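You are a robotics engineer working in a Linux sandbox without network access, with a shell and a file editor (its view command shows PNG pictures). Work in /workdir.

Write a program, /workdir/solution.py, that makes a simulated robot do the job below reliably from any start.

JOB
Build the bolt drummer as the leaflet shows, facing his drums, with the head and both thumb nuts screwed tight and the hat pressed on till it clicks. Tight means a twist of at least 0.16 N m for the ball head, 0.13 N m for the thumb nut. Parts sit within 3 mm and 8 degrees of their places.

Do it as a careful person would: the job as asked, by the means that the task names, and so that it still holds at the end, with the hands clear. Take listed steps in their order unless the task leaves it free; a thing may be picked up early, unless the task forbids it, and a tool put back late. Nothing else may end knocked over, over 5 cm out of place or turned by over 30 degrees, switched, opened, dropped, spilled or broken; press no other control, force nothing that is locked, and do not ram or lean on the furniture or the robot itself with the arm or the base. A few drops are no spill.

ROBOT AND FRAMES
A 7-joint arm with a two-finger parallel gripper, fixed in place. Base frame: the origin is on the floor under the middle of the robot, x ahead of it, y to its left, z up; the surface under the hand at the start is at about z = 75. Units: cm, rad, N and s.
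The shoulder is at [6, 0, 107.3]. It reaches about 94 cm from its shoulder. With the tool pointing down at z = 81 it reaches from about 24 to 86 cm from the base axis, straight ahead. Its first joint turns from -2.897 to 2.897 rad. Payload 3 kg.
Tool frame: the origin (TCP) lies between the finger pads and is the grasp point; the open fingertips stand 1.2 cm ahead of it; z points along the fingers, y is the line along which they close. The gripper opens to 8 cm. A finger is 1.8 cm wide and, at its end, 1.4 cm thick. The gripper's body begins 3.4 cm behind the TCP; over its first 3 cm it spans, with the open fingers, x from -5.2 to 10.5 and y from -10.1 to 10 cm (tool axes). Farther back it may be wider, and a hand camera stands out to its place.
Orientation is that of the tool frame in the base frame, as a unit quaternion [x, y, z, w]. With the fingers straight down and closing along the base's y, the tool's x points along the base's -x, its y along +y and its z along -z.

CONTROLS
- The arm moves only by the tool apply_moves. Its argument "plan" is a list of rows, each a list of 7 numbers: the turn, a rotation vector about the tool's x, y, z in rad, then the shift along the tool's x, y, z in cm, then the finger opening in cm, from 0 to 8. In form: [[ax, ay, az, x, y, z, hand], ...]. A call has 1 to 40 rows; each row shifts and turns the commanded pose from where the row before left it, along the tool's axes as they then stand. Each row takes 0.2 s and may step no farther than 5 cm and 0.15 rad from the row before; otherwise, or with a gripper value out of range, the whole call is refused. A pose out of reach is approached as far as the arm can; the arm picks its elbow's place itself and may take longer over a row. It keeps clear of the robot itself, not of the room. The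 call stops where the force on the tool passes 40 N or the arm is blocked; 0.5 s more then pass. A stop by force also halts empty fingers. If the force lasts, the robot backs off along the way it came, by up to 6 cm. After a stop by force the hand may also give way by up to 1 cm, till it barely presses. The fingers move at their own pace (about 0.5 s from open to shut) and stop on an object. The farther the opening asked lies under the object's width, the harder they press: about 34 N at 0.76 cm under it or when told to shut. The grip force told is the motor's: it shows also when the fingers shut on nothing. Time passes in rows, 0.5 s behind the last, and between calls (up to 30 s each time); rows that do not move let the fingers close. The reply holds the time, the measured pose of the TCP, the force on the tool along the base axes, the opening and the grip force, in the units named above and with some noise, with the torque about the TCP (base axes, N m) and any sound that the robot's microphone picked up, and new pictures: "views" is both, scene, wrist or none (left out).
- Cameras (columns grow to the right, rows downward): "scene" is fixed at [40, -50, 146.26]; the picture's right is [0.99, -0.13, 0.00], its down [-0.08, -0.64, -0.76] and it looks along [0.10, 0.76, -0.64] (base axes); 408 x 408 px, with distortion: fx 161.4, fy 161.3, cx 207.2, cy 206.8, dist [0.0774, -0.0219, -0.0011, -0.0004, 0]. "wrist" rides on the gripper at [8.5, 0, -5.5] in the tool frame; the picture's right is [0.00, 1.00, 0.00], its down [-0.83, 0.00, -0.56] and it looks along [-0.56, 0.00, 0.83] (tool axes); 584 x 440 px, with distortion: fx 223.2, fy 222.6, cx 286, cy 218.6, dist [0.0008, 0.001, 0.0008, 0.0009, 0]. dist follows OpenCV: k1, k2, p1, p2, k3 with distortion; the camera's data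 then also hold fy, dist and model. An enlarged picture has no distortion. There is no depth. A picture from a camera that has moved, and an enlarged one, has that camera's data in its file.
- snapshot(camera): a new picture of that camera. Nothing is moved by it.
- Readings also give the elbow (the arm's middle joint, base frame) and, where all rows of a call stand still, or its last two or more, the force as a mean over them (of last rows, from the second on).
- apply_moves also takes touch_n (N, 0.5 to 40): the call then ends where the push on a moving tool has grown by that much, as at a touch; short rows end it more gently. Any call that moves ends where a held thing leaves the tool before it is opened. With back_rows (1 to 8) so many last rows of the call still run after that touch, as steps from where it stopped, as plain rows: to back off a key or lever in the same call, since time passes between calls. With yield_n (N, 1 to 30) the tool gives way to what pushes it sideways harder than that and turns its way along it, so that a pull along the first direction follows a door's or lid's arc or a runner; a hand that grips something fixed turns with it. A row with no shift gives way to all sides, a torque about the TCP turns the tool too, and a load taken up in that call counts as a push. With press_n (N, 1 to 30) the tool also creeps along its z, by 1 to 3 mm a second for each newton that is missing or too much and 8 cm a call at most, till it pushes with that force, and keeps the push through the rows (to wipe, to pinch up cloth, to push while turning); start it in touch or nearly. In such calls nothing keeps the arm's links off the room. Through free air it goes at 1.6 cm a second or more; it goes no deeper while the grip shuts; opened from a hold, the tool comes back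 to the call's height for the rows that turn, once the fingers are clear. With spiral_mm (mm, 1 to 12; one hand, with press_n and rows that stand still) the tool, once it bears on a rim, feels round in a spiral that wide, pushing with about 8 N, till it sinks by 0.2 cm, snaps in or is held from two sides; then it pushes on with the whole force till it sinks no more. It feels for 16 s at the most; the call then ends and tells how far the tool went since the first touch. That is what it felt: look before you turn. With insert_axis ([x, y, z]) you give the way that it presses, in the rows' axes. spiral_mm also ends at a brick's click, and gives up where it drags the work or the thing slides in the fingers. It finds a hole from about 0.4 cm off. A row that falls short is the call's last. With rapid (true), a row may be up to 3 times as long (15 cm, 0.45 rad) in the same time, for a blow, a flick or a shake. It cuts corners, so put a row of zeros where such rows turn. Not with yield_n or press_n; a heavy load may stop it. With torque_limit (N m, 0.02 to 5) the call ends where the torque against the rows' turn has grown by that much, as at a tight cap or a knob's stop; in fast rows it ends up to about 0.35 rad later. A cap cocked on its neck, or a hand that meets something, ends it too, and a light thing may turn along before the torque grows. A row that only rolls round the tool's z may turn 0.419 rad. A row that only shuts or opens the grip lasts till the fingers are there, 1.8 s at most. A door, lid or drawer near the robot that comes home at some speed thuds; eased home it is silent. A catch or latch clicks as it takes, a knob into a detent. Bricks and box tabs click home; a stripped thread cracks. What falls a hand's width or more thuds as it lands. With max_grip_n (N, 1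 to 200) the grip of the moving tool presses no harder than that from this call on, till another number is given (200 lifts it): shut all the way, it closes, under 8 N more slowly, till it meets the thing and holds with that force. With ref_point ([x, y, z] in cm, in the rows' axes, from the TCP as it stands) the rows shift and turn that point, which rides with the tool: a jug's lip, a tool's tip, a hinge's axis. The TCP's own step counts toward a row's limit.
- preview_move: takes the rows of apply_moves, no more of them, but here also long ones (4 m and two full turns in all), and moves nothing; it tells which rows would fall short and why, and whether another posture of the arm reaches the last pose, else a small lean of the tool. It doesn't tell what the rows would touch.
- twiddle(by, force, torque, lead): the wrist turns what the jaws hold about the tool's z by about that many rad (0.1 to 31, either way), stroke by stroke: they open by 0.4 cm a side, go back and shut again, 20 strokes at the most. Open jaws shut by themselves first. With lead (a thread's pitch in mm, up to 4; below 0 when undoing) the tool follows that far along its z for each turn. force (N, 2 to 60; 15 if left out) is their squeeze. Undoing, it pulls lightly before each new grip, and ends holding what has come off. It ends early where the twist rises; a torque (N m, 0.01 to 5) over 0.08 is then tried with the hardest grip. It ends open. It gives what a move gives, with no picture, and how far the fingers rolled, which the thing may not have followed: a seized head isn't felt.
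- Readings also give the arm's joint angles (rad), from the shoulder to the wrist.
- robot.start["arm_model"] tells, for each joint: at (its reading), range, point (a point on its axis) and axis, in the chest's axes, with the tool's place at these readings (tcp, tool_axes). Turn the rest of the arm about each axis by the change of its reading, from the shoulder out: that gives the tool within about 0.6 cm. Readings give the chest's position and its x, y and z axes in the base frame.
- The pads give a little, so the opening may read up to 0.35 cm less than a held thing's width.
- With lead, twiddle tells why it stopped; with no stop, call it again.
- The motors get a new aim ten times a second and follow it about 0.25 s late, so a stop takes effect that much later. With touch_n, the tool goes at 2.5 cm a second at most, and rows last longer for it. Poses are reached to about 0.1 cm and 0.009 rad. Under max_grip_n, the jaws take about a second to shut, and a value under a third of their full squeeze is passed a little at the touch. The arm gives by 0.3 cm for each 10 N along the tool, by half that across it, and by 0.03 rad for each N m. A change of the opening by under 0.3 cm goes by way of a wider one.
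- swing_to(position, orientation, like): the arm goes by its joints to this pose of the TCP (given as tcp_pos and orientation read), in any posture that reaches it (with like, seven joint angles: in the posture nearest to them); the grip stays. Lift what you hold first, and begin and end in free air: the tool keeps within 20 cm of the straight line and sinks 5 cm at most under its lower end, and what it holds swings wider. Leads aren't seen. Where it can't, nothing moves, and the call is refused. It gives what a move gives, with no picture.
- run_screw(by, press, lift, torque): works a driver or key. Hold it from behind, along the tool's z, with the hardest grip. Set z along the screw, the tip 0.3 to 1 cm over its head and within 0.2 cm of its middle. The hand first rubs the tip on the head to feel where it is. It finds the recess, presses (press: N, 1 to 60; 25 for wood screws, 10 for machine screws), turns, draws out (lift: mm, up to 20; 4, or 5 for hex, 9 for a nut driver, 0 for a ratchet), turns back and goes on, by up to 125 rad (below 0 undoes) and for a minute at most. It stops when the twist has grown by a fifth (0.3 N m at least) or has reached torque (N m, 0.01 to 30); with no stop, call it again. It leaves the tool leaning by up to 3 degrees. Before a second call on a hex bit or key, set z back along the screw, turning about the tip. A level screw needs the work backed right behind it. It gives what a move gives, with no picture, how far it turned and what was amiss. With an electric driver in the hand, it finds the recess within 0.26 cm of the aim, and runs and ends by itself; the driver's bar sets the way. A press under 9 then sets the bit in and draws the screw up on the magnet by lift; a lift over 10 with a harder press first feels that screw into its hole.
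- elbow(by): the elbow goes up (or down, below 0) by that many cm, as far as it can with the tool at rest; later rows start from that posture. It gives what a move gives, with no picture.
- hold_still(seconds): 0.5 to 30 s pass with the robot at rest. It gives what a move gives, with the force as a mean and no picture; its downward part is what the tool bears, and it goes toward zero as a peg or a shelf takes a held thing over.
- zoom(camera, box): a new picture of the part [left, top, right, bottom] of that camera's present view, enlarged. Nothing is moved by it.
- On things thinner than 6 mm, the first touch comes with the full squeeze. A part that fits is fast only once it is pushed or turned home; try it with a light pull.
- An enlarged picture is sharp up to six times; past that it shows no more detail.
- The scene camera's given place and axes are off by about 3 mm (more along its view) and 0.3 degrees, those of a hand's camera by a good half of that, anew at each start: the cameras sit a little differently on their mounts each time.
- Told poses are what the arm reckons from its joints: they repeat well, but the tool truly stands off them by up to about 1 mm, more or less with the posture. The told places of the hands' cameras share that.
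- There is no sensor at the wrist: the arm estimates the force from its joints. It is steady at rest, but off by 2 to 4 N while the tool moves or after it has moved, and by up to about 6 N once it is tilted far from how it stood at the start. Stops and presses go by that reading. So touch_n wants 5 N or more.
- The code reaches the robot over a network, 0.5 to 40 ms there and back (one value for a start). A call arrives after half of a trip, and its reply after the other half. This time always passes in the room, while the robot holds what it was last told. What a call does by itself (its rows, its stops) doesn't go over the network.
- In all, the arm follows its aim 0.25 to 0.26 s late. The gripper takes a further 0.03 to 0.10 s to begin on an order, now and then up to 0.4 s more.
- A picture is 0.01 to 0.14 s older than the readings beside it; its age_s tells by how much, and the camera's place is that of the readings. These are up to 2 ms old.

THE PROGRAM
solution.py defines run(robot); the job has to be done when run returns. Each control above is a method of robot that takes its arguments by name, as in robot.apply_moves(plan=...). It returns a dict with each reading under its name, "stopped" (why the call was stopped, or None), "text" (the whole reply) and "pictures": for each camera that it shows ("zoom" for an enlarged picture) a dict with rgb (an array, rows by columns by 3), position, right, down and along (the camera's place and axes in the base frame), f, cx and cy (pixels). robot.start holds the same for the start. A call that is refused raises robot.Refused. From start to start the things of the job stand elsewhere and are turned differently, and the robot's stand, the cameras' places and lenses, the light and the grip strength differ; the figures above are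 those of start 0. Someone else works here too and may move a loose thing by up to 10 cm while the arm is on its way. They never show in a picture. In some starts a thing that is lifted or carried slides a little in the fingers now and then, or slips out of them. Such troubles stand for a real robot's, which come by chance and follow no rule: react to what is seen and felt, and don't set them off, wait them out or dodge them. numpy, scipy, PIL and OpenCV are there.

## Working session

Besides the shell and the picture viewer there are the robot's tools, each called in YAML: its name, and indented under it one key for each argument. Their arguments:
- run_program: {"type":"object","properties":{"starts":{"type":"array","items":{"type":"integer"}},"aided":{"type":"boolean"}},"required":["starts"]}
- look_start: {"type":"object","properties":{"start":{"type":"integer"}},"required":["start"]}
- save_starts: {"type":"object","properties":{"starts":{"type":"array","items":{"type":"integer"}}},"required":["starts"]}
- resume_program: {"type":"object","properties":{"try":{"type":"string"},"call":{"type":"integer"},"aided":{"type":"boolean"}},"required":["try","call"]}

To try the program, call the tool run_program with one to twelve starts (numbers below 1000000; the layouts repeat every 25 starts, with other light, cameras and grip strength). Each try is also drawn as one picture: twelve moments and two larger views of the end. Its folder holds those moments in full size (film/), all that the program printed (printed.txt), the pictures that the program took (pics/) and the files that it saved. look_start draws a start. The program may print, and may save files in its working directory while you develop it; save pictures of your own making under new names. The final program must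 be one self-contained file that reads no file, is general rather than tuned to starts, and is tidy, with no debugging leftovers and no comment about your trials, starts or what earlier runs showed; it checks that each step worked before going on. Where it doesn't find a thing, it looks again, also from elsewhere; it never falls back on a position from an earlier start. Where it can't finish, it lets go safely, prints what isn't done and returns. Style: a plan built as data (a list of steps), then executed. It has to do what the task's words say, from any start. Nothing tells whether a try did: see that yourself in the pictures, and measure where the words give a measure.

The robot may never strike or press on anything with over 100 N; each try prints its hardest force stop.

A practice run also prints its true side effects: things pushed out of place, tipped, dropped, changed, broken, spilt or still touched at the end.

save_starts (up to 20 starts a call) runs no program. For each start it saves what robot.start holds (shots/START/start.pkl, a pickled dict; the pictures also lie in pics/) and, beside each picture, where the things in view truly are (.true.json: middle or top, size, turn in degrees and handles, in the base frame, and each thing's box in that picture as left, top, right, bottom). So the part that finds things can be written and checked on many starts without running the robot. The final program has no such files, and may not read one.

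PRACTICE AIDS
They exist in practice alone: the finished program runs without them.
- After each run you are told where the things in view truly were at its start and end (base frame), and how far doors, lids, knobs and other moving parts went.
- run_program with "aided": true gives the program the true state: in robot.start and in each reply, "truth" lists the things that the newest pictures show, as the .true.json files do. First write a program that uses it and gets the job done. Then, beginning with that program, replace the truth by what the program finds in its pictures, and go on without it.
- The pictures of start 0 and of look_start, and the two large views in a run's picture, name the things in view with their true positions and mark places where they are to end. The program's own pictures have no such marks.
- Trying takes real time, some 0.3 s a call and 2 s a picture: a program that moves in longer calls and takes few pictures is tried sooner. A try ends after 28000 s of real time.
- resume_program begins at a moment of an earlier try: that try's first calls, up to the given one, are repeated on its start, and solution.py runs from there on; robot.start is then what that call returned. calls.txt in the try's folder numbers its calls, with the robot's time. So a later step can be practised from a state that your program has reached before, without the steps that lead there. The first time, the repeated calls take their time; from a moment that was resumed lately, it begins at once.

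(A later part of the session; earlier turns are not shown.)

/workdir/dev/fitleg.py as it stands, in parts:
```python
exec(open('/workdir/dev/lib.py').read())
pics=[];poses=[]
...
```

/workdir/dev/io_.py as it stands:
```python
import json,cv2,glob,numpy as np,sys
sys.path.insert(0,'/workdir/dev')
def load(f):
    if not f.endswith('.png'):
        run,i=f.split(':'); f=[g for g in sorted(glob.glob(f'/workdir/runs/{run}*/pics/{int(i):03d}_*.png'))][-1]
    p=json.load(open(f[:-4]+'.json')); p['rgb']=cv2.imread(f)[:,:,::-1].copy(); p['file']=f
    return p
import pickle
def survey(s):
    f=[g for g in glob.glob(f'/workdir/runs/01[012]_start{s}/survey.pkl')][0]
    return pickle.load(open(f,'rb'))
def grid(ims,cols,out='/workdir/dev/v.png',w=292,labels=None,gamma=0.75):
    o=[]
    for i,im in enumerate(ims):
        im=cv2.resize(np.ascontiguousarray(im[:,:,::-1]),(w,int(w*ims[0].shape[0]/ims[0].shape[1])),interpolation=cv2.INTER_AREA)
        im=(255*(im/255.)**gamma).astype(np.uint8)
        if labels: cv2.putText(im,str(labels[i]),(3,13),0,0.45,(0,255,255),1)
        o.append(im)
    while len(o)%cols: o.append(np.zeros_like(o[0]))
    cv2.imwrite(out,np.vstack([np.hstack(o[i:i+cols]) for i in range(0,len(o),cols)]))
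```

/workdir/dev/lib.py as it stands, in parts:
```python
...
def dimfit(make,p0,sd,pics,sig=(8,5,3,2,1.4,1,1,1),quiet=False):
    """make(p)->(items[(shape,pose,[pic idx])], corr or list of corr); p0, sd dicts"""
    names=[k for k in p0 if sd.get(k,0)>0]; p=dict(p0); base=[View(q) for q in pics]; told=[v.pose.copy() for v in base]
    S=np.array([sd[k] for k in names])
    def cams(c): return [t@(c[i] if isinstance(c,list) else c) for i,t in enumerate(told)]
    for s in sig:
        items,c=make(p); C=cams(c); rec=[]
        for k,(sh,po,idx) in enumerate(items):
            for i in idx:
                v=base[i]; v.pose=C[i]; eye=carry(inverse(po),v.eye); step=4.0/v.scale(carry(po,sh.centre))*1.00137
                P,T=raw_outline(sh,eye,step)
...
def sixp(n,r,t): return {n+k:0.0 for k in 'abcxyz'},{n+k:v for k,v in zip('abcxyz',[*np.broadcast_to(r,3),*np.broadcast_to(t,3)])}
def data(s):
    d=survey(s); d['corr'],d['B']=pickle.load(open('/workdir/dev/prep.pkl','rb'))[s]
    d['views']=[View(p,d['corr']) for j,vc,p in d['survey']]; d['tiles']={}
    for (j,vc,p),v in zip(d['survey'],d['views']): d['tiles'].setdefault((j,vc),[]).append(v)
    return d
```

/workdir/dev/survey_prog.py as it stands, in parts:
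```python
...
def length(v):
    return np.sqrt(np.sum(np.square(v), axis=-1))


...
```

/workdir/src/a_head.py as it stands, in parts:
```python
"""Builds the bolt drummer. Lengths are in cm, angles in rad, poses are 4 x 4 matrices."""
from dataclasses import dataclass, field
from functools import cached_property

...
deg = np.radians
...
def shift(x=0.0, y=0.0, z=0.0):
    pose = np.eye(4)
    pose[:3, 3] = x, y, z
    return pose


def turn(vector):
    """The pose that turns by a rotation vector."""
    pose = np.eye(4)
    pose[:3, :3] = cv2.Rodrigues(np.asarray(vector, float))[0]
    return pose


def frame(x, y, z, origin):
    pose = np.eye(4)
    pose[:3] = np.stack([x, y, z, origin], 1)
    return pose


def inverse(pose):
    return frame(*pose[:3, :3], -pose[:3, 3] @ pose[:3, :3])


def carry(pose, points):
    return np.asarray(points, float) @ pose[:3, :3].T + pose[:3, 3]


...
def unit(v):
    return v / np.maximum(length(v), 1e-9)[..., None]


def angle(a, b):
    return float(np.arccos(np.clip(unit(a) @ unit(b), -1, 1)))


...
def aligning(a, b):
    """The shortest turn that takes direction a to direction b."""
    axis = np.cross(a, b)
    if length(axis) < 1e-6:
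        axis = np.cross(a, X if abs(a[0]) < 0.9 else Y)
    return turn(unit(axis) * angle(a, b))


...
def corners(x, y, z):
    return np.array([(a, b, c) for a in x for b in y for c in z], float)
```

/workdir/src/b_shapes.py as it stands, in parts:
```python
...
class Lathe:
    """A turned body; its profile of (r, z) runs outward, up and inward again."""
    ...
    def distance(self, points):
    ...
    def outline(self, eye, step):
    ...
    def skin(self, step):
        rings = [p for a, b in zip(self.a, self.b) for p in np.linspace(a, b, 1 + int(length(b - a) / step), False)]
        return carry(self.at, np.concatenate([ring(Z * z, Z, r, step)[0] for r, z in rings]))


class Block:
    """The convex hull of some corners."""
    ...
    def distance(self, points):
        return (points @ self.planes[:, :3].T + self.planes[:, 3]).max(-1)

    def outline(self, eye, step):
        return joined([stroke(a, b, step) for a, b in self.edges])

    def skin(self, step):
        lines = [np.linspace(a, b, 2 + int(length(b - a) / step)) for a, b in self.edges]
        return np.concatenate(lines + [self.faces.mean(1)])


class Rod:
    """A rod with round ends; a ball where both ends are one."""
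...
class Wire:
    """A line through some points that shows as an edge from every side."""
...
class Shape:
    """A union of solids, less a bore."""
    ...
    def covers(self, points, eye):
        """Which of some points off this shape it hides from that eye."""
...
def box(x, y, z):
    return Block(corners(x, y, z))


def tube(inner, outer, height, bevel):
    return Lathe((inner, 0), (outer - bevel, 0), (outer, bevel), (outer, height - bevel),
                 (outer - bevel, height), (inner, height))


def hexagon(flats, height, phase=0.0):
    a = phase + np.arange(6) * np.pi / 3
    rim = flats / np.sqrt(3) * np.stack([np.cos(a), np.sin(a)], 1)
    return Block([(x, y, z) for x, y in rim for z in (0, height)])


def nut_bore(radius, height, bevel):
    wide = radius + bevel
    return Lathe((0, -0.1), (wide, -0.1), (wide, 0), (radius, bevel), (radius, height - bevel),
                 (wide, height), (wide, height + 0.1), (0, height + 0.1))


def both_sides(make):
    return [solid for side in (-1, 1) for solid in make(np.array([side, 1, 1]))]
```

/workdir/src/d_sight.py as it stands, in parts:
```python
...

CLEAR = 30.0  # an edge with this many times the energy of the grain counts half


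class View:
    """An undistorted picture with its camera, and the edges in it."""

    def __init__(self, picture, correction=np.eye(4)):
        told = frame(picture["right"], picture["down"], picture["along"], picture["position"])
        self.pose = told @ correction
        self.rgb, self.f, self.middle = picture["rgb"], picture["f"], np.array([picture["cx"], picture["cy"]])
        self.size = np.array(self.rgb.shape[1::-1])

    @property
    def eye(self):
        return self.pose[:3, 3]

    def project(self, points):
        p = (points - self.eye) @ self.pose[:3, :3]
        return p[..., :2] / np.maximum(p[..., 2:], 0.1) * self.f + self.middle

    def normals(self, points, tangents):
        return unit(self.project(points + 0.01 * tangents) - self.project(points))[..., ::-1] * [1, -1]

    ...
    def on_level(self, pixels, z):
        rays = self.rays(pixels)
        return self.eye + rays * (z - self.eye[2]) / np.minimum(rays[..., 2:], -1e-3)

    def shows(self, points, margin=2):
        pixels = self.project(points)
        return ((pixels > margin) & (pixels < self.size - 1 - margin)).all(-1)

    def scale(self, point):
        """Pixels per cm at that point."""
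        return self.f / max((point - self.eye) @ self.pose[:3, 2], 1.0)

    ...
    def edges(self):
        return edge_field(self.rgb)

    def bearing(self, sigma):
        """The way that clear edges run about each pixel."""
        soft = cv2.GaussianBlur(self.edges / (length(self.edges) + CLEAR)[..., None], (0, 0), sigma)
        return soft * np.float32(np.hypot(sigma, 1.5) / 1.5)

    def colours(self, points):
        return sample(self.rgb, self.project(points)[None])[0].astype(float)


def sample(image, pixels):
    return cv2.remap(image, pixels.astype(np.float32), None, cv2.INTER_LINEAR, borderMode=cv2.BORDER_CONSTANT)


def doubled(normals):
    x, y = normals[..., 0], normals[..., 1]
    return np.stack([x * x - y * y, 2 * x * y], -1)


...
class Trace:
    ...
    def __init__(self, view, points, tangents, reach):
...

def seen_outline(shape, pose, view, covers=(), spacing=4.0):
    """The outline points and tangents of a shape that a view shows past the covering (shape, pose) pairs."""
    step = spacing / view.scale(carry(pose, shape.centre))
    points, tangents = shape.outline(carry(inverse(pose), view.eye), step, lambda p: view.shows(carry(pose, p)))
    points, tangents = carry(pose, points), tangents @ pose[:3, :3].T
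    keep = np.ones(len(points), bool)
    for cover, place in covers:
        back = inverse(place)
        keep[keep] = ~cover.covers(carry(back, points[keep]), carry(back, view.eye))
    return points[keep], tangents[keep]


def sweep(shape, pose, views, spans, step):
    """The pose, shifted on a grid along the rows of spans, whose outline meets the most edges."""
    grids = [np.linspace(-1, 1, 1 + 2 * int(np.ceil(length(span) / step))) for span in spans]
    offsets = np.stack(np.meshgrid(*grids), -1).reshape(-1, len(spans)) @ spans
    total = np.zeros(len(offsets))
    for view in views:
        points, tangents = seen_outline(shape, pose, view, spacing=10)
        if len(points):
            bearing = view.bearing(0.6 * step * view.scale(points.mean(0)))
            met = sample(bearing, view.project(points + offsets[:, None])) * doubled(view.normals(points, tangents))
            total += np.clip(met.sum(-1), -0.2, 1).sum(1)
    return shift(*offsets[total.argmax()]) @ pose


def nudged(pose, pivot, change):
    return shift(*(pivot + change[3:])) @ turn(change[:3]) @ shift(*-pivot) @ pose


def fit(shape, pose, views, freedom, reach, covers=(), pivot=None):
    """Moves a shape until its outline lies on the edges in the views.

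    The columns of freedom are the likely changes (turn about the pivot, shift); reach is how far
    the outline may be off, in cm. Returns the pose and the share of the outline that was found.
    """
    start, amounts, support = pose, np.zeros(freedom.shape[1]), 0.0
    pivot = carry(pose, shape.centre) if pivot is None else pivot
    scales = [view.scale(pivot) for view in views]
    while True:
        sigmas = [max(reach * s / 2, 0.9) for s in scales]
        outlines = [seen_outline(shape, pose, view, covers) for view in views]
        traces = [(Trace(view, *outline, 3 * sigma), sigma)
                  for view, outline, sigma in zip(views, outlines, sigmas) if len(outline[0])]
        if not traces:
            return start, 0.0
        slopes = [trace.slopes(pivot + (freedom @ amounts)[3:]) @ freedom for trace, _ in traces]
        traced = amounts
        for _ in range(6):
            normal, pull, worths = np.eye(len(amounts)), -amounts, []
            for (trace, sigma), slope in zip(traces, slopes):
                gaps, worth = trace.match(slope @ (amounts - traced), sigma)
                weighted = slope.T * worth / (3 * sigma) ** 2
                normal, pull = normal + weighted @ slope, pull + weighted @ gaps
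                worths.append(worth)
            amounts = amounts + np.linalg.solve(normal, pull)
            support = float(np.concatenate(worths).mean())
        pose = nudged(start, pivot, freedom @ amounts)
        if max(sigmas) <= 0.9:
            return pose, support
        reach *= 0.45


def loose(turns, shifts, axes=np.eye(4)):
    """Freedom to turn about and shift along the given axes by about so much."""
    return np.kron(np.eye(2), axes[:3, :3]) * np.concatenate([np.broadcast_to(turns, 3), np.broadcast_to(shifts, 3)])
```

View /workdir/dev/v.png

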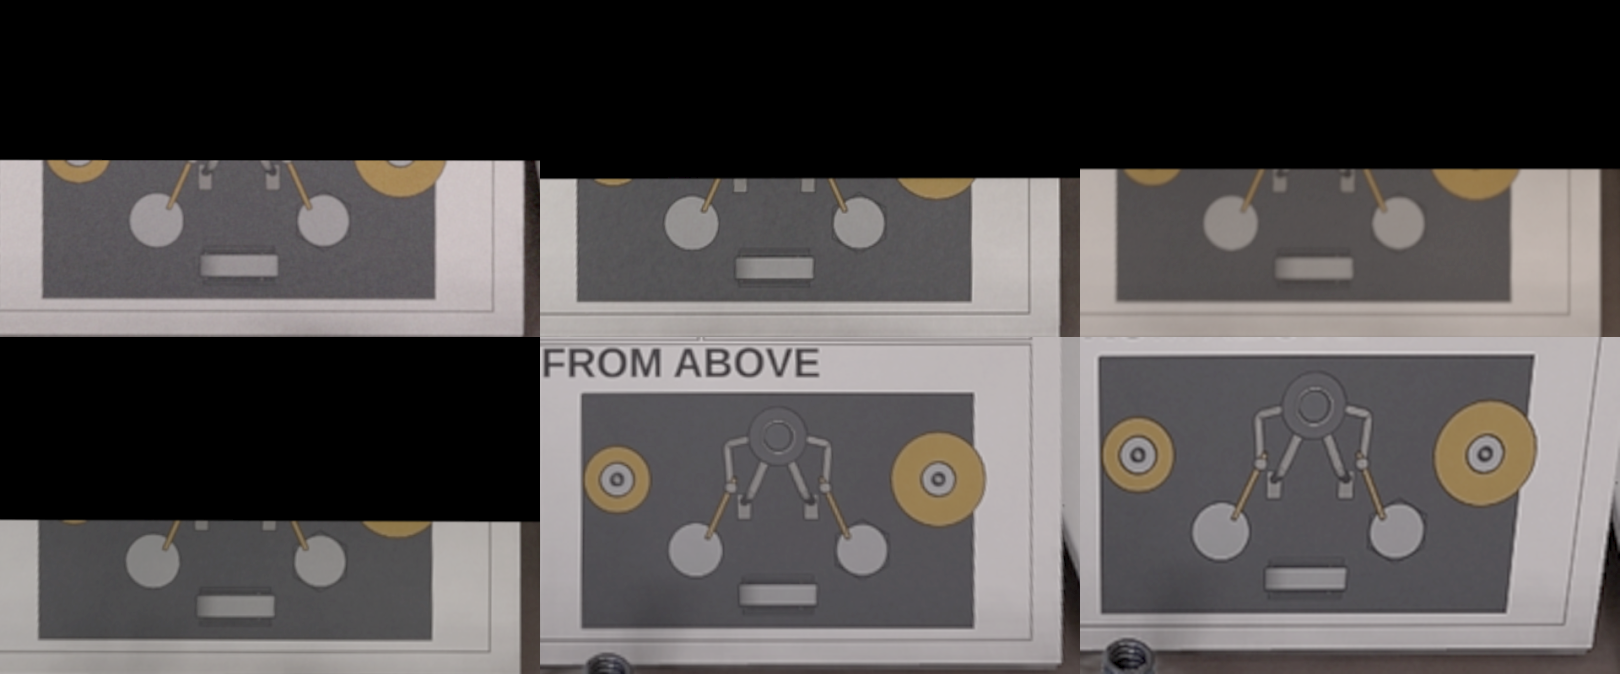

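```bash
cd /workdir && python3 - <<'EOF'
exec(open('/workdir/dev/lib.py').read())
ims=[]
for s,t in ((5,(2,-17)),(0,(0,-3)),(21,(3,-17)),(14,(1,-17)),(2,(3,-3))):
    d=data(s); v=d['tiles'][t][0]; sc=v.scale(v.on_level(v.size/2,75.6)); k=8/sc
    small=cv2.resize(v.rgb,None,fx=k,fy=k,interpolation=cv2.INTER_AREA); back=cv2.medianBlur(small,41)
    a,b=np.log(small+8.),np.log(back+8.); dlt=a-b; lum=dlt.mean(-1); chroma=length(dlt-lum[...,None])
    f=np.sqrt((np.where(lum<0,.5,1)*lum/.2)**2+(chroma/.08)**2)
    e=length(v.edges); e=cv2.GaussianBlur(e/(e+200),(0,0),sc*.15)
    g=lambda x: cv2.resize(np.repeat((np.clip(x,0,1)*255).astype(np.uint8)[...,None],3,-1),(584,443))[::-1,::-1]
    ims+=[v.rgb[::-1,::-1],g(f/1.5),g(e*2)]
grid(ims,6,w=290,gamma=1)
EOF
```

```text
(no output)
```

View /workdir/dev/v.png

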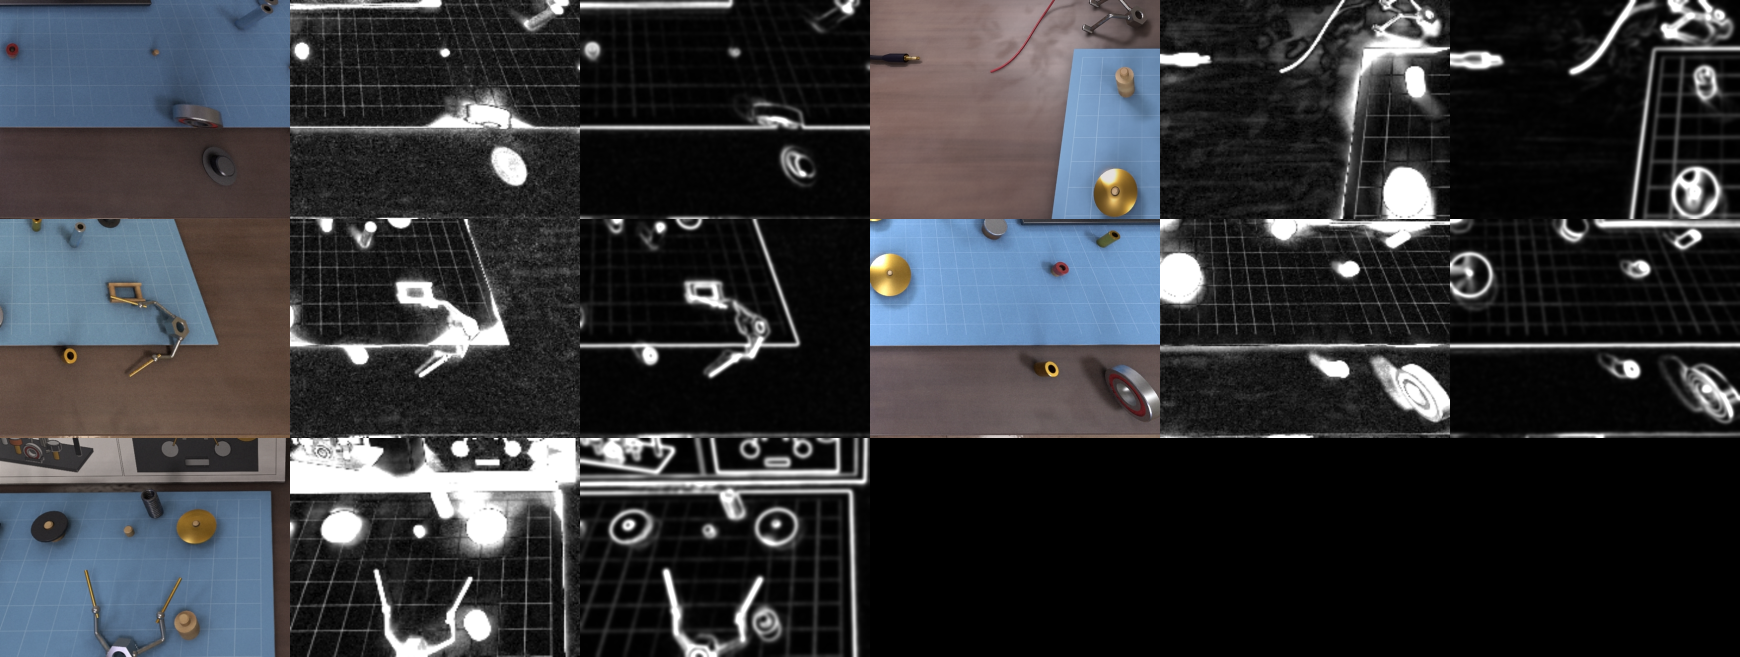

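```bash
cd /workdir && mkdir -p dev/old && cp -r src dev/old/src_v1 && cat > src/c_parts.py <<'EOF'


# ---------------------------------------------------------------- the kit

@dataclass(eq=False)
class Kind:
    """A kind of part. Its origin is the middle of its foot; its z runs up its bore."""
    shape: Shape
    pinches: list  # where the pads may take it: (middle, way of closing about z in degrees, width, cost)
    rests: list  # its directions that may point down when it lies loose
    sides: int = 0  # how many turns about z look alike; 0 where it is round
    flips: bool = False  # whether it is alike either way up
    warm: bool = False  # whether it is of brass or red

    @cached_property
    def height(self):
        return float(self.shape.solids[0].skin(1)[:, 2].max())

    @cached_property
    def alike(self):
        """The turns that leave it as it was."""
        count = self.sides or 24
        turns = [turn(Z * 2 * np.pi * i / count) for i in range(count)]
        return np.array(turns + [shift(z=self.height) @ turn(X * np.pi) @ t for t in turns if self.flips])

    @cached_property
    def postures(self):
        """The ways it may lie on a level ground at height 0, with its body over the origin."""
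        poses = []
        for down in self.rests:
            lying = aligning(np.array(down, float), -Z)
            middle = carry(lying, Z * self.height / 2)
            lying = shift(-middle[0], -middle[1], -carry(lying, self.shape.skin)[:, 2].min()) @ lying
            repeats = self.sides if down[:2] == (0, 0) else 1 + self.flips
            count = int(np.ceil(min(12 * self.shape.radius, 36) / repeats)) if repeats else 1
            poses += [turn(Z * 2 * np.pi * i / (count * max(repeats, 1))) @ lying for i in range(count)]
        return poses


UP, OVER, SIDE = (0, 0, -1), (0, 0, 1), (1, 0, 0)


def sleeve(inner, outer, height, bevel, **traits):
    pinches = [((0, 0, height - min(0.45, height / 2)), 0, 2 * outer, 0)]
    return Kind(Shape(tube(inner, outer, height, bevel)), pinches, [UP, SIDE], flips=True, **traits)


def cymbal(radius):
    shape = Shape(Lathe((0.345, 0.3), (0.7, 0.3), (radius, 0), (radius, 0.15), (0.7, 0.44), (0.345, 0.46)))
    return Kind(shape, [((0, 0, 0.07), 0, 2 * radius, 0)], [UP, OVER], warm=True)


def leg(side):
    hip, knee, ankle = (side * np.array(p) for p in ((0.45, -0.8, 0.6), (1.4, -3.01, 0.81), (1.7, -3.33, -2.55)))
    foot = Block(side * corners((1.45, 1.98), (-4.2, -3.05), (-2.96, -2.6)))
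    return [Rod(hip, knee, 0.23), Rod(knee, ankle, 0.23), foot]


def drumming_arm(side):
    shoulder, elbow, hand, butt, tip = (side * np.array(p) for p in (
        (0.88, 0, 0.62), (2.6, -0.41, -0.99), (2.4, -2.6, -0.58), (2.24, -2.18, -0.39), (3.63, -5.14, -1.58)))
    return [Rod(shoulder, elbow, 0.195), Rod(elbow, hand, 0.195), Rod(shoulder, shoulder, 0.28),
            Rod(hand, hand, 0.31), Rod(butt, tip, 0.11)]


KIT = {
    "brass sleeve": sleeve(0.345, 0.6, 2.5, 0.03, warm=True),
    "steel sleeve": sleeve(0.345, 0.6, 4.6, 0.03),
    "tall sleeve": sleeve(0.345, 0.6, 6.6, 0.03),
    "coil spring": sleeve(0.45, 0.685, 3.0, 0.07),
    "felt washer": sleeve(0.345, 0.7, 0.8, 0, warm=True),
    "wide washer": Kind(Shape(tube(0.44, 1.5, 0.25, 0)), [((0, 0, 0.12), 0, 3.0, 0)], [UP], flips=True),
    "small cymbal": cymbal(1.7),
    "large cymbal": cymbal(2.4),
    "thumb nut": Kind(
        Shape(Lathe((0.335, 0), (0.84, 0), (0.89, 0.15), (0.89, 0.95), (0.84, 1.1), (0.335, 1.1))),
        [((0, 0, 0.7), 0, 1.78, 0)], [UP, SIDE], flips=True),
    "long nut": Kind(
        Shape(hexagon(1.7, 3.0, deg(30)), bore=nut_bore(0.44, 3.0, 0.08)),
        [((0, 0, 2.55), 0, 1.7, 0), ((0, 0, 2.55), 90, 1.96, 0.5), ((0, 0, 1.5), 90, 1.96, 0.6)],
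        [UP, SIDE], sides=6, flips=True),
    "ball bearing": Kind(
        Shape(tube(0.85, 2.0, 1.2, 0.06), tube(1.2, 1.6, 1.2, 0)),
        [((0, 0, 0.6), 0, 4.0, 0)], [UP, SIDE], flips=True),
    "copper drum": Kind(
        Shape(Lathe((0, 0), (1.33, 0), (1.33, 1.4), (1.39, 1.4), (1.39, 1.6), (0, 1.6))),
        [((0, 0, 1.1), 0, 2.78, 0)], [UP, OVER, SIDE]),
    "six-sided drum": Kind(
        Shape(hexagon(2.7, 1.4, deg(30)), Lathe((0, 1), (1.31, 1), (1.31, 1.6), (0, 1.6))),
        [((0, 0, 0.9), 0, 2.7, 0), ((0, 0, 0.9), 90, 3.12, 0.6)], [UP, OVER, SIDE], sides=6),
    "leg nut": Kind(
        Shape(hexagon(1.9, 1.2, deg(30)), *both_sides(leg), bore=nut_bore(0.44, 1.2, 0.08)),
        [((0, 0, 0.65), 0, 1.9, 0), ((0, 0, 0.65), 180, 1.9, 0)],
        [UP, (0, 0.33, -1), (0, 0.75, -1), (0, 1.1, -1), (0, -0.1, 1)], sides=1),
    "arm nut": Kind(
        Shape(hexagon(1.7, 1.1), *both_sides(drumming_arm), bore=nut_bore(0.44, 1.1, 0.08)),
        [((0, 0, 0.6), 90, 1.7, 0), ((0, 0, 0.6), 270, 1.7, 0),
         ((0, -0.41, -0.99), 0, 5.6, 0.2), ((0, -0.41, -0.99), 180, 5.6, 0.2)],
        [(0, 0.11, -1), (0, 0.5, -1), (0, 1.05, -1), (0, -0.5, 1)], sides=1),
    "ball head": Kind(
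        Shape(Rod((0, 0, 1.5), (0, 0, 1.5), 1.25), Lathe((0.42, 0), (0.7, 0), (0.7, 1), (0.42, 1)),
              Lathe((0, 2), (0.25, 2), (0.25, 2.85), (0.17, 3.05), (0, 3.05))),
        [((0, 0, 1.5), 0, 2.5, 0)], [UP, (1, 0, -0.2), (1, 0, 1.1)]),
    "hat": Kind(
        Shape(Lathe((0, 0), (1.5, 0), (1.5, 0.16), (0.805, 0.16), (0.805, 1.06), (0.705, 1.16), (0, 1.16))),
        [((0, 0, 0.75), 0, 1.61, 0), ((0, 0, 0.08), 0, 3.0, 0.5)], [UP, OVER, (1, 0, 0.75)]),
}


@dataclass(eq=False)
class Part:
    name: str
    pose: np.ndarray
    proof: float = 0.0  # how many cm of its outline were seen

    @property
    def kind(self):
        return KIT[self.name]

    @property
    def body(self):
        return self.kind.shape, self.pose

    @property
    def middle(self):
        return carry(self.pose, Z * self.kind.height / 2)


# ---------------------------------------------------------------- the work place
# All is reckoned in the frame of the blue board: from its middle, x to the right, y toward the leaflet.

DESK, BOARD, PLATE = 75.0, 75.6, 76.6
HERE = np.eye(4)


def post(x, y, radius, top):
    """A steel post with a threaded tip."""
    neck = top - 2 * radius - 0.58
    return Lathe((0, PLATE), (radius - 0.015, PLATE), (radius - 0.015, neck), (radius, neck), (radius, top - radius / 2),
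                 (radius - 0.1, top), (0, top), at=shift(x, y))


def cradle(side):
    wall = [(x, 0.7 + side[0] * y, z) for x in (-1.8, 1.8)
            for y, z in ((0.66, PLATE), (0.94, PLATE), (0.94, 77.43), (0.78, 77.43), (0.66, 77.25))]
    roller = Lathe((0, -0.2), (0.3, -0.2), (0.3, 1.6), (0, 1.6), at=shift(side[0] * 1.43, 0, 76.93) @ turn(-X * deg(90)))
    pin = Lathe((0, PLATE), (0.285, PLATE), (0.285, 80.08), (0.195, 80.2), (0, 80.2), at=shift(side[0] * 4.2, 3))
    return [Block(wall), roller, pin]


def peg(x, y, radius, shoulder, top):
    """A wooden peg; a part rests on its shoulder."""
    foot = [(2.1 * radius, BOARD), (2.1 * radius, shoulder)] if shoulder > BOARD else []
    profile = (0, BOARD), *foot, (radius, shoulder), (radius, top - 0.1), (radius - 0.08, top), (0, top)
    return Shape(Lathe(*profile, at=shift(x, y)))


PLATE_BLOCK = Block(np.vstack([corners((-10, 10), (-1, 11), (BOARD, PLATE - 0.08)),
                               corners((-9.92, 9.92), (-0.92, 10.92), (PLATE,))]))
IRONS = [post(0, 8.8, 0.4, 86.6), post(-8.21, 6.6, 0.3, 83.46), post(8.21, 6.6, 0.3, 84.49), *both_sides(cradle)]
PLINTH = Shape(PLATE_BLOCK, *IRONS)
PEGS = [(-28.5, 10, 0.38, 78.8, 79.6), (-20, 10, 0.38, BOARD, 76.4), (-14.5, 10, 0.36, BOARD, 76.2),
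        (15, 10, 0.37, 76.8, 77.35), (21.5, 10, 0.38, BOARD, 76.4), (27.5, 10, 0.28, 77.0, 77.4),
        (-29, 1, 0.28, 77.0, 77.4), (-21.5, 2.5, 0.28, BOARD, 76.4), (-15, 2.5, 0.28, BOARD, 76.4),
        (27.5, 1.5, 0.38, 77.6, 78.4), (20.5, -3.5, 0.28, BOARD, 76.4), (-27, -7.5, 0.28, 77.0, 77.4),
        (-7.5, -7, 0.27, 76.4, 76.8), (9, -7, 0.28, BOARD, 76.4)]
FITTINGS = [*(Shape(iron) for iron in IRONS), *(peg(*p) for p in PEGS),
            Shape(*(box((23.7, 27.3), y, (BOARD, 76.4)) for y in ((-10.45, -10.15), (-8.85, -8.55))),
                  *(box(x, (-10.2, -8.8), (BOARD, 76.25)) for x in ((23.8, 24.35), (26.65, 27.2))))]
GROUND = [box((-150, 58), (-21.7, 80), (60, DESK)), box((-34, 34), (-14.5, 14.5), (60, BOARD)), PLATE_BLOCK]
NEIGHBOURS = [Block([(x, y, z) for x in (-5.2, 35.7) for y, z in ((15.6, DESK), (30.8, 101.5), (45, 101.5), (45, DESK))]),
              box((-42, -5), (22, 37), (DESK, 78.5)),  # the leaflet, then the keyboard,
              box((36, 54), (8.7, 31), (DESK, 77.7)),  # the scale and what stands behind them
              box((-150, 60), (37, 80), (DESK, 130))]


def ground_under(points):
    x, y = np.abs(points[..., 0]), points[..., 1]
    return np.select([(x < 10) & (np.abs(y - 5) < 6), (x < 34) & (np.abs(y) < 14.5)], [PLATE, BOARD], DESK)


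# ---------------------------------------------------------------- the hand, in the tool's frame

def pad_edges(opening):
    """The edges of the finger pads that the wrist camera sees."""
    lines = [[(0.9, 0.953, 0.7), (0.9, 0.949, -0.6)], [(0.9, 1.35, -0.706), (0.9, 1.0, -0.706)],
             [(0.8, 0.811, -0.712), (-0.8, 0.811, -0.712)], [(-0.86, 0.75, -0.671), (-0.86, 0.1, -0.671)],
             [(0.765, 0.1, 0.96), (0.765, 1.3, 0.96)]]
    return Shape(*[Wire(*(line + Y * opening / 2) * (1, side, 1)) for line in lines for side in (-1, 1)])


@cache
def fingers(opening):
    finger = np.vstack([corners((-0.9, 0.9), (0, 1.4), (1.2,)), corners((-0.92, 0.92), (0, 1.5), (-0.7,)),
                        corners((-1.1, 1.1), (0.3, 2.8), (-3.4,))])
    return Shape(*[Block((finger + Y * opening / 2) * (1, side, 1)) for side in (-1, 1)])
EOF
sed -i 's/^from functools import cached_property/from functools import cache, cached_property/' src/a_head.py
python3 - <<'EOF'
import re
p='/workdir/src/d_sight.py'; s=open(p).read()
s=s.replace('''    def __init__(self, picture, correction=np.eye(4)):
        told = frame(picture["right"], picture["down"], picture["along"], picture["position"])
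        self.pose = told @ correction
        self.rgb, self.f, self.middle = picture["rgb"], picture["f"], np.array([picture["cx"], picture["cy"]])
        self.size = np.array(self.rgb.shape[1::-1])
''','''    def __init__(self, picture, pose, covers=()):
        self.pose, self.covers = pose, list(covers)
        self.rgb, self.f, self.middle = picture["rgb"], picture["f"], np.array([picture["cx"], picture["cy"]])
        self.size, self.bearings = np.array(self.rgb.shape[1::-1]), {}
''')
s=s.replace('''        soft = cv2.GaussianBlur(self.edges / (length(self.edges) + CLEAR)[..., None], (0, 0), sigma)
        return soft * np.float32(np.hypot(sigma, 1.5) / 1.5)
''','''        sigma = 1.3 ** round(np.log(sigma) / np.log(1.3))
        if sigma not in self.bearings:
            soft = cv2.GaussianBlur(self.edges / (length(self.edges) + CLEAR)[..., None], (0, 0), sigma)
            self.bearings[sigma] = soft * np.float32(np.hypot(sigma, 1.5) / 1.5)
        return self.bearings[sigma]

    def busyness(self, sigma):
        """How many strong edges cross one another about each pixel."""
        strong = self.edges / (length(self.edges) + 5 * CLEAR)[..., None]
        return cv2.GaussianBlur(length(strong), (0, 0), sigma) - length(cv2.GaussianBlur(strong, (0, 0), sigma))
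''')
s=s.replace('''def sample(image, pixels):''','''def told_pose(picture):
    return frame(picture["right"], picture["down"], picture["along"], picture["position"])


def sample(image, pixels):''')
s=s.replace('''    for cover, place in covers:
        back = inverse(place)
        keep[keep] = ~cover.covers(carry(back, points[keep]), carry(back, view.eye))
''','''    sight = Rod(carry(pose, shape.centre), view.eye, shape.radius)
    for cover, place in [*covers, *view.covers]:
        if sight.distance(carry(place, cover.centre)) < cover.radius:
            back = inverse(place)
            keep[keep] = ~cover.covers(carry(back, points[keep]), carry(back, view.eye))
''')
a=s.index('def sweep('); b=s.index('def nudged')
s=s[:a]+'''def lattice(spans, step):
    """Offsets on a grid that reaches both ways along each row of spans."""
    grids = [np.linspace(-1, 1, 1 + 2 * int(np.ceil(length(span) / step))) for span in spans]
    return np.stack(np.meshgrid(*grids), -1).reshape(-1, len(spans)) @ spans


def edges_met(view, points, tangents, offsets, step):
    """For each offset of an outline, how many of its points meet an edge, less those that would by chance."""
    if not len(points):
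        return np.zeros(len(offsets))
    bearing = view.bearing(0.6 * step * view.scale(points[0]))
    met = sample(bearing, view.project(points + offsets[:, None])) * doubled(view.normals(points, tangents))
    return np.clip(met[..., 0] + met[..., 1], -0.2, 1).sum(1) - CHANCE * len(points)


def sweep(shape, pose, views, spans, step, covers=()):
    """The pose, shifted on a grid along the rows of spans, whose outline meets the most edges."""
    offsets = lattice(spans, step)
    met = sum(edges_met(view, *seen_outline(shape, pose, view, covers, 10), offsets, step) for view in views)
    return shift(*offsets[met.argmax()]) @ pose


'''+s[b:]
s=s.replace('''CLEAR = 30.0  # an edge with this many times the energy of the grain counts half
''','''CLEAR = 30.0  # an edge with this many times the energy of the grain counts half
CHANCE = 0.17  # the share of an outline that finds edges by chance
''')
s=s.replace('''    the outline may be off, in cm. Returns the pose and the share of the outline that was found.
    """
    start, amounts, support = pose, np.zeros(freedom.shape[1]), 0.0
''','''    the outline may be off, in cm.
    """
    start, amounts = pose, np.zeros(freedom.shape[1])
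''')
s=s.replace("return start, 0.0","return Match(start, 0.0, 0.0)")
s=s.replace('''            support = float(np.concatenate(worths).mean())
''','')
s=s.replace('''            return pose, support
''','''            proof = sum((worth - CHANCE).sum() * SPACING / trace.view.scale(pivot)
                        for worth, (trace, _) in zip(worths, traces))
            return Match(pose, float(np.concatenate(worths).mean()), float(proof))
''')
s=s.replace("spacing=4.0","spacing=SPACING").replace("CHANCE = 0.17","SPACING = 4.0  # pixels between outline points\nCHANCE = 0.17")
s=s.replace('''def nudged(''','''class Match(NamedTuple):
    pose: np.ndarray
    support: float  # the share of the outline that was found
    proof: float  # its length in cm, less what chance would give


def nudged(''')
open(p,'w').write(s)
p='/workdir/src/a_head.py'; s=open(p).read()
s=s.replace("from functools import cache, cached_property\n","from functools import cache, cached_property\nfrom typing import NamedTuple\n").replace("from dataclasses import dataclass, field","from dataclasses import dataclass")
open(p,'w').write(s)
p='/workdir/dev/lib.py'; s=open(p).read()
s=s[:s.index('def data(s)')]+'''def V(p,corr=np.eye(4),B=np.eye(4)): return View(p,inverse(B)@told_pose(p)@corr)
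def level(B): 
    L=turn(Z*np.arctan2(B[1,0],B[0,0])); L[:3,3]=carry(B,[0,5,77])-carry(L,[0,5,77]); return L
def data(s):
    d=survey(s); d['corr'],B=pickle.load(open('/workdir/dev/prep.pkl','rb'))[s]; d['B']=level(B)
    d['views']=[V(p,d['corr'],d['B']) for j,vc,p in d['survey']]; d['tiles']={}
    for (j,vc,p),v in zip(d['survey'],d['views']): d['tiles'].setdefault((j,vc),[]).append(v)
    return d
'''
s=s.replace("base=[View(q) for q in pics]","base=[V(q) for q in pics]")
open(p,'w').write(s)
EOF
cat > src/e_find.py <<'EOF'


# ---------------------------------------------------------------- finding parts

@cache
def rough_outline(shape, direction):
    return shape.outline(shape.centre + 28 * unit(np.array(direction, float)), 0.4)


def rough_match(shape, pose, views, offsets):
    """The best of some shifts of a pose, and about how many cm of its outline meet edges there."""
    met = 0
    for view in views:
        direction = unit(carry(inverse(pose), view.eye) - shape.centre)
        points, tangents = rough_outline(shape, tuple(np.rint(4 * direction)))
        points, tangents = carry(pose, points), tangents @ pose[:3, :3].T
        shown = view.shows(points)
        met = met + edges_met(view, points[shown], tangents[shown], offsets, 0.25)
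    return shift(*offsets[met.argmax()]) @ pose, 0.4 * met.max()


def warmth(part, views):
    """How much redder than blue a part looks."""
    shape, shares = part.kind.shape, []
    for view in views:
        points = shape.skin[::1 + len(shape.skin) // 150]
        points = carry(part.pose, (points + shape.centre / 4) / 1.25)
        if view.shows(points).any():
            red, _, blue = view.colours(points[view.shows(points)]).T
            shares.append(np.median((red - blue) / (red + blue + 10)))
    return np.mean(shares) if shares else 0.0


def depth_in(body, others):
    """How deep a body reaches into any of some others."""
    (shape, pose), deepest = body, 0.0
    for other, place in others:
        if length(carry(pose, shape.centre) - carry(place, other.centre)) < shape.radius + other.radius:
            between = inverse(place) @ pose
            deepest = max(deepest, -other.distance(carry(between, shape.skin)).min(),
                          -shape.distance(carry(inverse(between), other.skin)).min())
    return deepest


def busy_spots(views, x, y):
    """The places over a patch of the ground where all views show something, the busiest first."""
    grid = np.stack(np.meshgrid(np.arange(*x, 0.25), np.arange(*y, 0.25), [0.0]), -1)[:, :, 0]
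    grid[..., 2] = ground_under(grid)
    heights = np.array([0.6, 1.3, 2.0, 2.8, 3.6, 4.5])
    maps = [view.busyness(0.4 * view.scale(grid.mean((0, 1)))) for view in views]
    votes = np.array([np.min([sample(busy, view.project(grid + Z * height)) for view, busy in zip(views, maps)], 0)
                      for height in heights]) * (1 - 0.06 * heights)[:, None, None]
    best = votes.max(0)
    peaks = (best == cv2.dilate(best, np.ones((5, 5)))) & (best > 0.02)
    return (grid + Z * heights[votes.argmax(0)][..., None])[peaks][np.argsort(-best[peaks])]


def settled(name, pose, views, covers, reach=0.4):
    """A part fitted from about this pose; upright where nothing speaks against that."""
    shape = KIT[name].shape
    match = fit(shape, pose, views, loose(0.15, 0.3), reach, covers)
    axis = match.pose[:3, 2] * np.sign(match.pose[2, 2])
    if angle(axis, Z) < deg(7):
        upright = nudged(match.pose, carry(match.pose, shape.centre), np.append(np.cross(axis, Z), np.zeros(3)))
        plain = fit(shape, upright, views, loose((0.004, 0.004, 0.1), 0.1), 0.1, covers)
        if plain.proof > 0.93 * match.proof:
            return plain
    return match


def candidates(spot, views, names, others):
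    """The parts that fit best about a spot."""
    foot, guesses = np.append(spot[:2], ground_under(spot)), []
    for name in names:
        kind, rough = KIT[name], []
        for posture in kind.postures:
            body = carry(posture, kind.shape.solids[0].skin(1))
            offsets = lattice(np.diag(np.maximum(body.max(0) + 0.2, 1.0))[:2], 0.25)
            offsets[:, 2] = ground_under(foot + offsets) - foot[2]
            rough.append(rough_match(kind.shape, shift(*foot) @ posture, views, offsets))
        guesses += [(name, *guess) for guess in sorted(rough, key=lambda guess: -guess[1])[:1 + 2 * (kind.sides == 1)]]
    return judged(guesses, views, others)


def judged(guesses, views, others):
    """The likeliest of some rough guesses, fitted; only those that hold up, the best first."""
    parts = []
    for name, pose, _ in sorted((g for g in guesses if g[2] > 0.5), key=lambda g: -g[2])[:6]:
        match = settled(name, pose, views, others)
        part = Part(name, match.pose, match.proof)
        part.support=match.support; part.warm=warmth(part, views); part.rough=_
        lowest = carry(part.pose, part.kind.shape.skin)
        part.low=(lowest[:, 2] - ground_under(lowest)).min(); part.depth=depth_in(part.body, others)
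        if match.support > 0.25 and part.depth < 0.25 and part.low > -0.35:
            parts.append(part)
    return sorted(parts, key=lambda part: -part.proof)


def on_pegs(views, x, y, names, others):
    """The parts that stand upright on the wooden pegs of a patch."""
    parts = []
    for px, py, _, shoulder, _ in PEGS:
        if x[0] < px < x[1] and y[0] < py < y[1]:
            guesses = []
            for name in names:
                kind = KIT[name]
                foot = shift(px, py, shoulder - kind.shape.solids[0].skin(1)[0, 2])
                turns = np.arange(0, 2 * np.pi / kind.sides, 0.17) if kind.sides else [0]
                rough = [rough_match(kind.shape, foot @ turn(Z * a), views, np.zeros((1, 3))) for a in turns]
                guesses.append((name, *max(rough, key=lambda guess: guess[1])))
            parts += [part for part in judged(guesses, views, others)
                      if length(part.pose[:2, 3] - (px, py)) < 0.25 and part.pose[2, 2] > 0.98][:1]
    return parts


def recognise(views, x, y, names, known):
    """The parts of some kinds that the views show on a patch of the ground, apart from the known bodies."""
    others = [(fitting, HERE) for fitting in FITTINGS] + list(known)
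    parts = on_pegs(views, x, y, names, others)
    for spot in busy_spots(views, x, y):
        bodies = others + [part.body for part in parts]
        if min(shape.distance(carry(inverse(pose), spot)) for shape, pose in bodies) > 0.7 \
                and min(block.distance(spot) for block in NEIGHBOURS) > 0.3:
            parts += candidates(spot, views, names, bodies)[:1]
    return parts
EOF
cat > dev/tfind.py <<'EOF'
exec(open('/workdir/dev/lib.py').read())
import time
us=np.linspace(-47,35,5); N={'steel hat':'hat'}
for s in map(int,sys.argv[1:]):
    d=data(s); t0=time.time(); parts=[]
    for (j,vc),vs in d['tiles'].items():
        parts+=recognise(vs,(us[j]-.5,us[j+1]+.5),(-21.5,0.5) if vc<-10 else (-0.5,21.5),list(KIT),[p.body for p in parts])
    print('== start',s,'time',round(time.time()-t0,1),len(parts))
    T=[(N.get(t['name'],t['name']),carry(inverse(d['B']),t['centre']),t['tilt']) for t in d['things'] if N.get(t['name'],t['name']) in KIT]; used=set()
    for p in parts:
        c=carry(p.pose,p.kind.shape.centre); m=[i for i,t in enumerate(T) if t[0]==p.name and length(t[1]-c)<.6]; used|=set(m)
        tilt=np.degrees(np.arccos(abs(p.pose[2,2]) if p.kind.flips else p.pose[2,2]))
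        print('ok ' if m else 'BAD',f'{p.name:15s}',c.round(1),f'tilt {tilt:.0f}/{T[m[0]][2] if m else "-"} sup {p.support:.2f} proof {p.proof:.1f} rough {p.rough:.1f} warm {p.warm:.2f} low {p.low:.2f} depth {p.depth:.2f}')
    for i,t in enumerate(T):
        if i not in used: print('MISS',t[0],t[1].round(1),t[2])
EOF
export OMP_NUM_THREADS=1 OPENBLAS_NUM_THREADS=1; python3 dev/tfind.py 5 0
```

```text
< truncated: earlier output is in /tmp/bash_jobs.1000/bce8256b5d73/stdout >
13.4  76.3] tilt 87/- sup 0.29 proof 3.6 rough 5.2 warm -0.24 low 0.01 depth 0.00
ok  wide washer     [14.9 10.1 76.7] tilt 0/0 sup 0.68 proof 16.2 rough 26.3 warm 0.00 low 0.98 depth 0.24
ok  small cymbal    [27.5 10.  76.7] tilt 1/0 sup 0.55 proof 16.9 rough 27.8 warm 0.54 low 0.89 depth 0.20
BAD felt washer     [27.5  1.4 77.9] tilt 5/- sup 0.33 proof 2.8 rough 3.6 warm 0.24 low 1.81 depth 0.22
BAD brass sleeve    [26.1  6.1 76.7] tilt 11/- sup 0.44 proof 9.5 rough 20.9 warm -0.05 low -0.24 depth 0.00
BAD tall sleeve     [16.2 16.9 75.6] tilt 86/- sup 0.28 proof 4.9 rough 17.1 warm 0.04 low -0.24 depth 0.00
BAD ball bearing    [20.5 17.9 77. ] tilt 83/- sup 0.71 proof 51.8 rough 30.7 warm 0.03 low -0.02 depth 0.00
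BAD hat             [23.4 15.7 76. ] tilt 130/- sup 0.33 proof 7.0 rough 25.2 warm 0.03 low 0.03 depth 0.00
BAD hat             [25.6 15.7 76. ] tilt 130/- sup 0.36 proof 7.3 rough 22.8 warm 0.03 low 0.07 depth 0.05
BAD small cymbal    [28.1  9.9 75.8] tilt 180/- sup 0.41 proof 5.5 rough 18.3 warm 0.52 low -0.06 depth 0.16
BAD steel sleeve    [27.3  7.7 76.3] tilt 90/- sup 0.27 proof 3.4 rough 11.9 warm -0.21 low 0.09 depth 0.11
BAD ball bearing    [34.4 10.7 77.1] tilt 83/- sup 0.30 proof 12.2 rough 15.1 warm 0.14 low 0.05 depth 0.00
BAD hat             [24.2 13.6 76.6] tilt 134/- sup 0.33 proof 6.6 rough 19.2 warm 0.05 low 0.10 depth 0.10
BAD hat             [29.9 15.6 76. ] tilt 130/- sup 0.33 proof 7.2 rough 26.7 warm 0.03 low 0.12 depth 0.00
BAD hat             [27.  15.7 76. ] tilt 131/- sup 0.40 proof 6.7 rough 27.4 warm 0.03 low 0.06 depth 0.18
BAD coil spring     [32.5  1.9 76.3] tilt 88/- sup 0.28 proof 3.2 rough 9.3 warm -0.24 low -0.03 depth 0.00
BAD hat             [12.4 16.9 75.9] tilt 130/- sup 0.44 proof 10.3 rough 21.4 warm 0.03 low -0.04 depth 0.23
BAD tall sleeve     [-1.  16.8 75.6] tilt 87/- sup 0.36 proof 9.0 rough 12.8 warm 0.04 low -0.14 depth 0.00
BAD tall sleeve     [-0.4 16.7 75.6] tilt 88/- sup 0.26 proof 2.4 rough 13.4 warm 0.04 low -0.12 depth 0.13
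BAD tall sleeve     [-0.7 16.7 75.6] tilt 89/- sup 0.35 proof 4.4 rough 10.9 warm 0.04 low -0.03 depth 0.13
BAD hat             [-1.2 14.8 76.1] tilt 129/- sup 0.28 proof 3.8 rough 16.5 warm 0.04 low -0.02 depth 0.00
BAD tall sleeve     [-1.1 16.9 75.6] tilt 88/- sup 0.57 proof 3.6 rough 13.4 warm 0.04 low -0.09 depth 0.13
BAD hat             [14.1 14.3 76.6] tilt 126/- sup 0.37 proof 7.8 rough 19.1 warm 0.04 low 0.10 depth 0.05
BAD hat             [ 7.5 14.8 76.1] tilt 127/- sup 0.25 proof 3.3 rough 22.2 warm 0.04 low -0.08 depth 0.00
BAD hat             [ 5.1 14.8 76.1] tilt 127/- sup 0.27 proof 3.4 rough 22.3 warm 0.04 low -0.06 depth 0.00
BAD hat             [11.8 14.3 76.7] tilt 126/- sup 0.37 proof 7.1 rough 19.7 warm 0.04 low 0.15 depth 0.06
BAD hat             [ 3.  13.3 76.5] tilt 125/- sup 0.30 proof 4.1 rough 12.8 warm -0.06 low -0.01 depth 0.00
ok  tall sleeve     [-21.3   2.4  79.1] tilt 0/0 sup 0.61 proof 22.5 rough 36.8 warm -0.10 low 0.24 depth 0.10
BAD hat             [-27.3  18.4  76. ] tilt 128/- sup 0.27 proof 3.2 rough 9.9 warm 0.06 low 0.07 depth 0.00
BAD copper drum     [-22.9   9.3  77. ] tilt 93/- sup 0.27 proof 4.3 rough 11.0 warm -0.18 low -0.05 depth 0.00
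ok  brass sleeve    [-12.    5.4  77.1] tilt 0/0 sup 0.62 proof 15.0 rough 26.1 warm 0.25 low 0.27 depth 0.00
ok  brass sleeve    [-12.3   5.5  76.9] tilt 1/0 sup 0.74 proof 3.5 rough 26.1 warm 0.25 low 0.03 depth 0.13
BAD coil spring     [-11.8   5.3  77. ] tilt 9/- sup 0.29 proof 4.6 rough 21.6 warm 0.22 low -0.17 depth 0.13
BAD tall sleeve     [-27.5  15.2  75.6] tilt 90/- sup 0.28 proof 5.4 rough 7.9 warm 0.14 low 0.01 depth 0.00
BAD long nut        [-12.1  17.1  76.2] tilt 89/- sup 0.56 proof 20.0 rough 22.3 warm 0.05 low 0.36 depth 0.00
BAD leg nut         [-21.5   9.1  77.2] tilt 44/- sup 0.32 proof 16.3 rough 22.4 warm -0.09 low 0.37 depth 0.19
ok  long nut        [-12.5  17.6  75.7] tilt 89/90 sup 0.56 proof 3.9 rough 12.0 warm 0.05 low -0.16 depth 0.20
Still running in the background as job /tmp/bash_jobs.1000/bce8256b5d73 (pid 4198).
```

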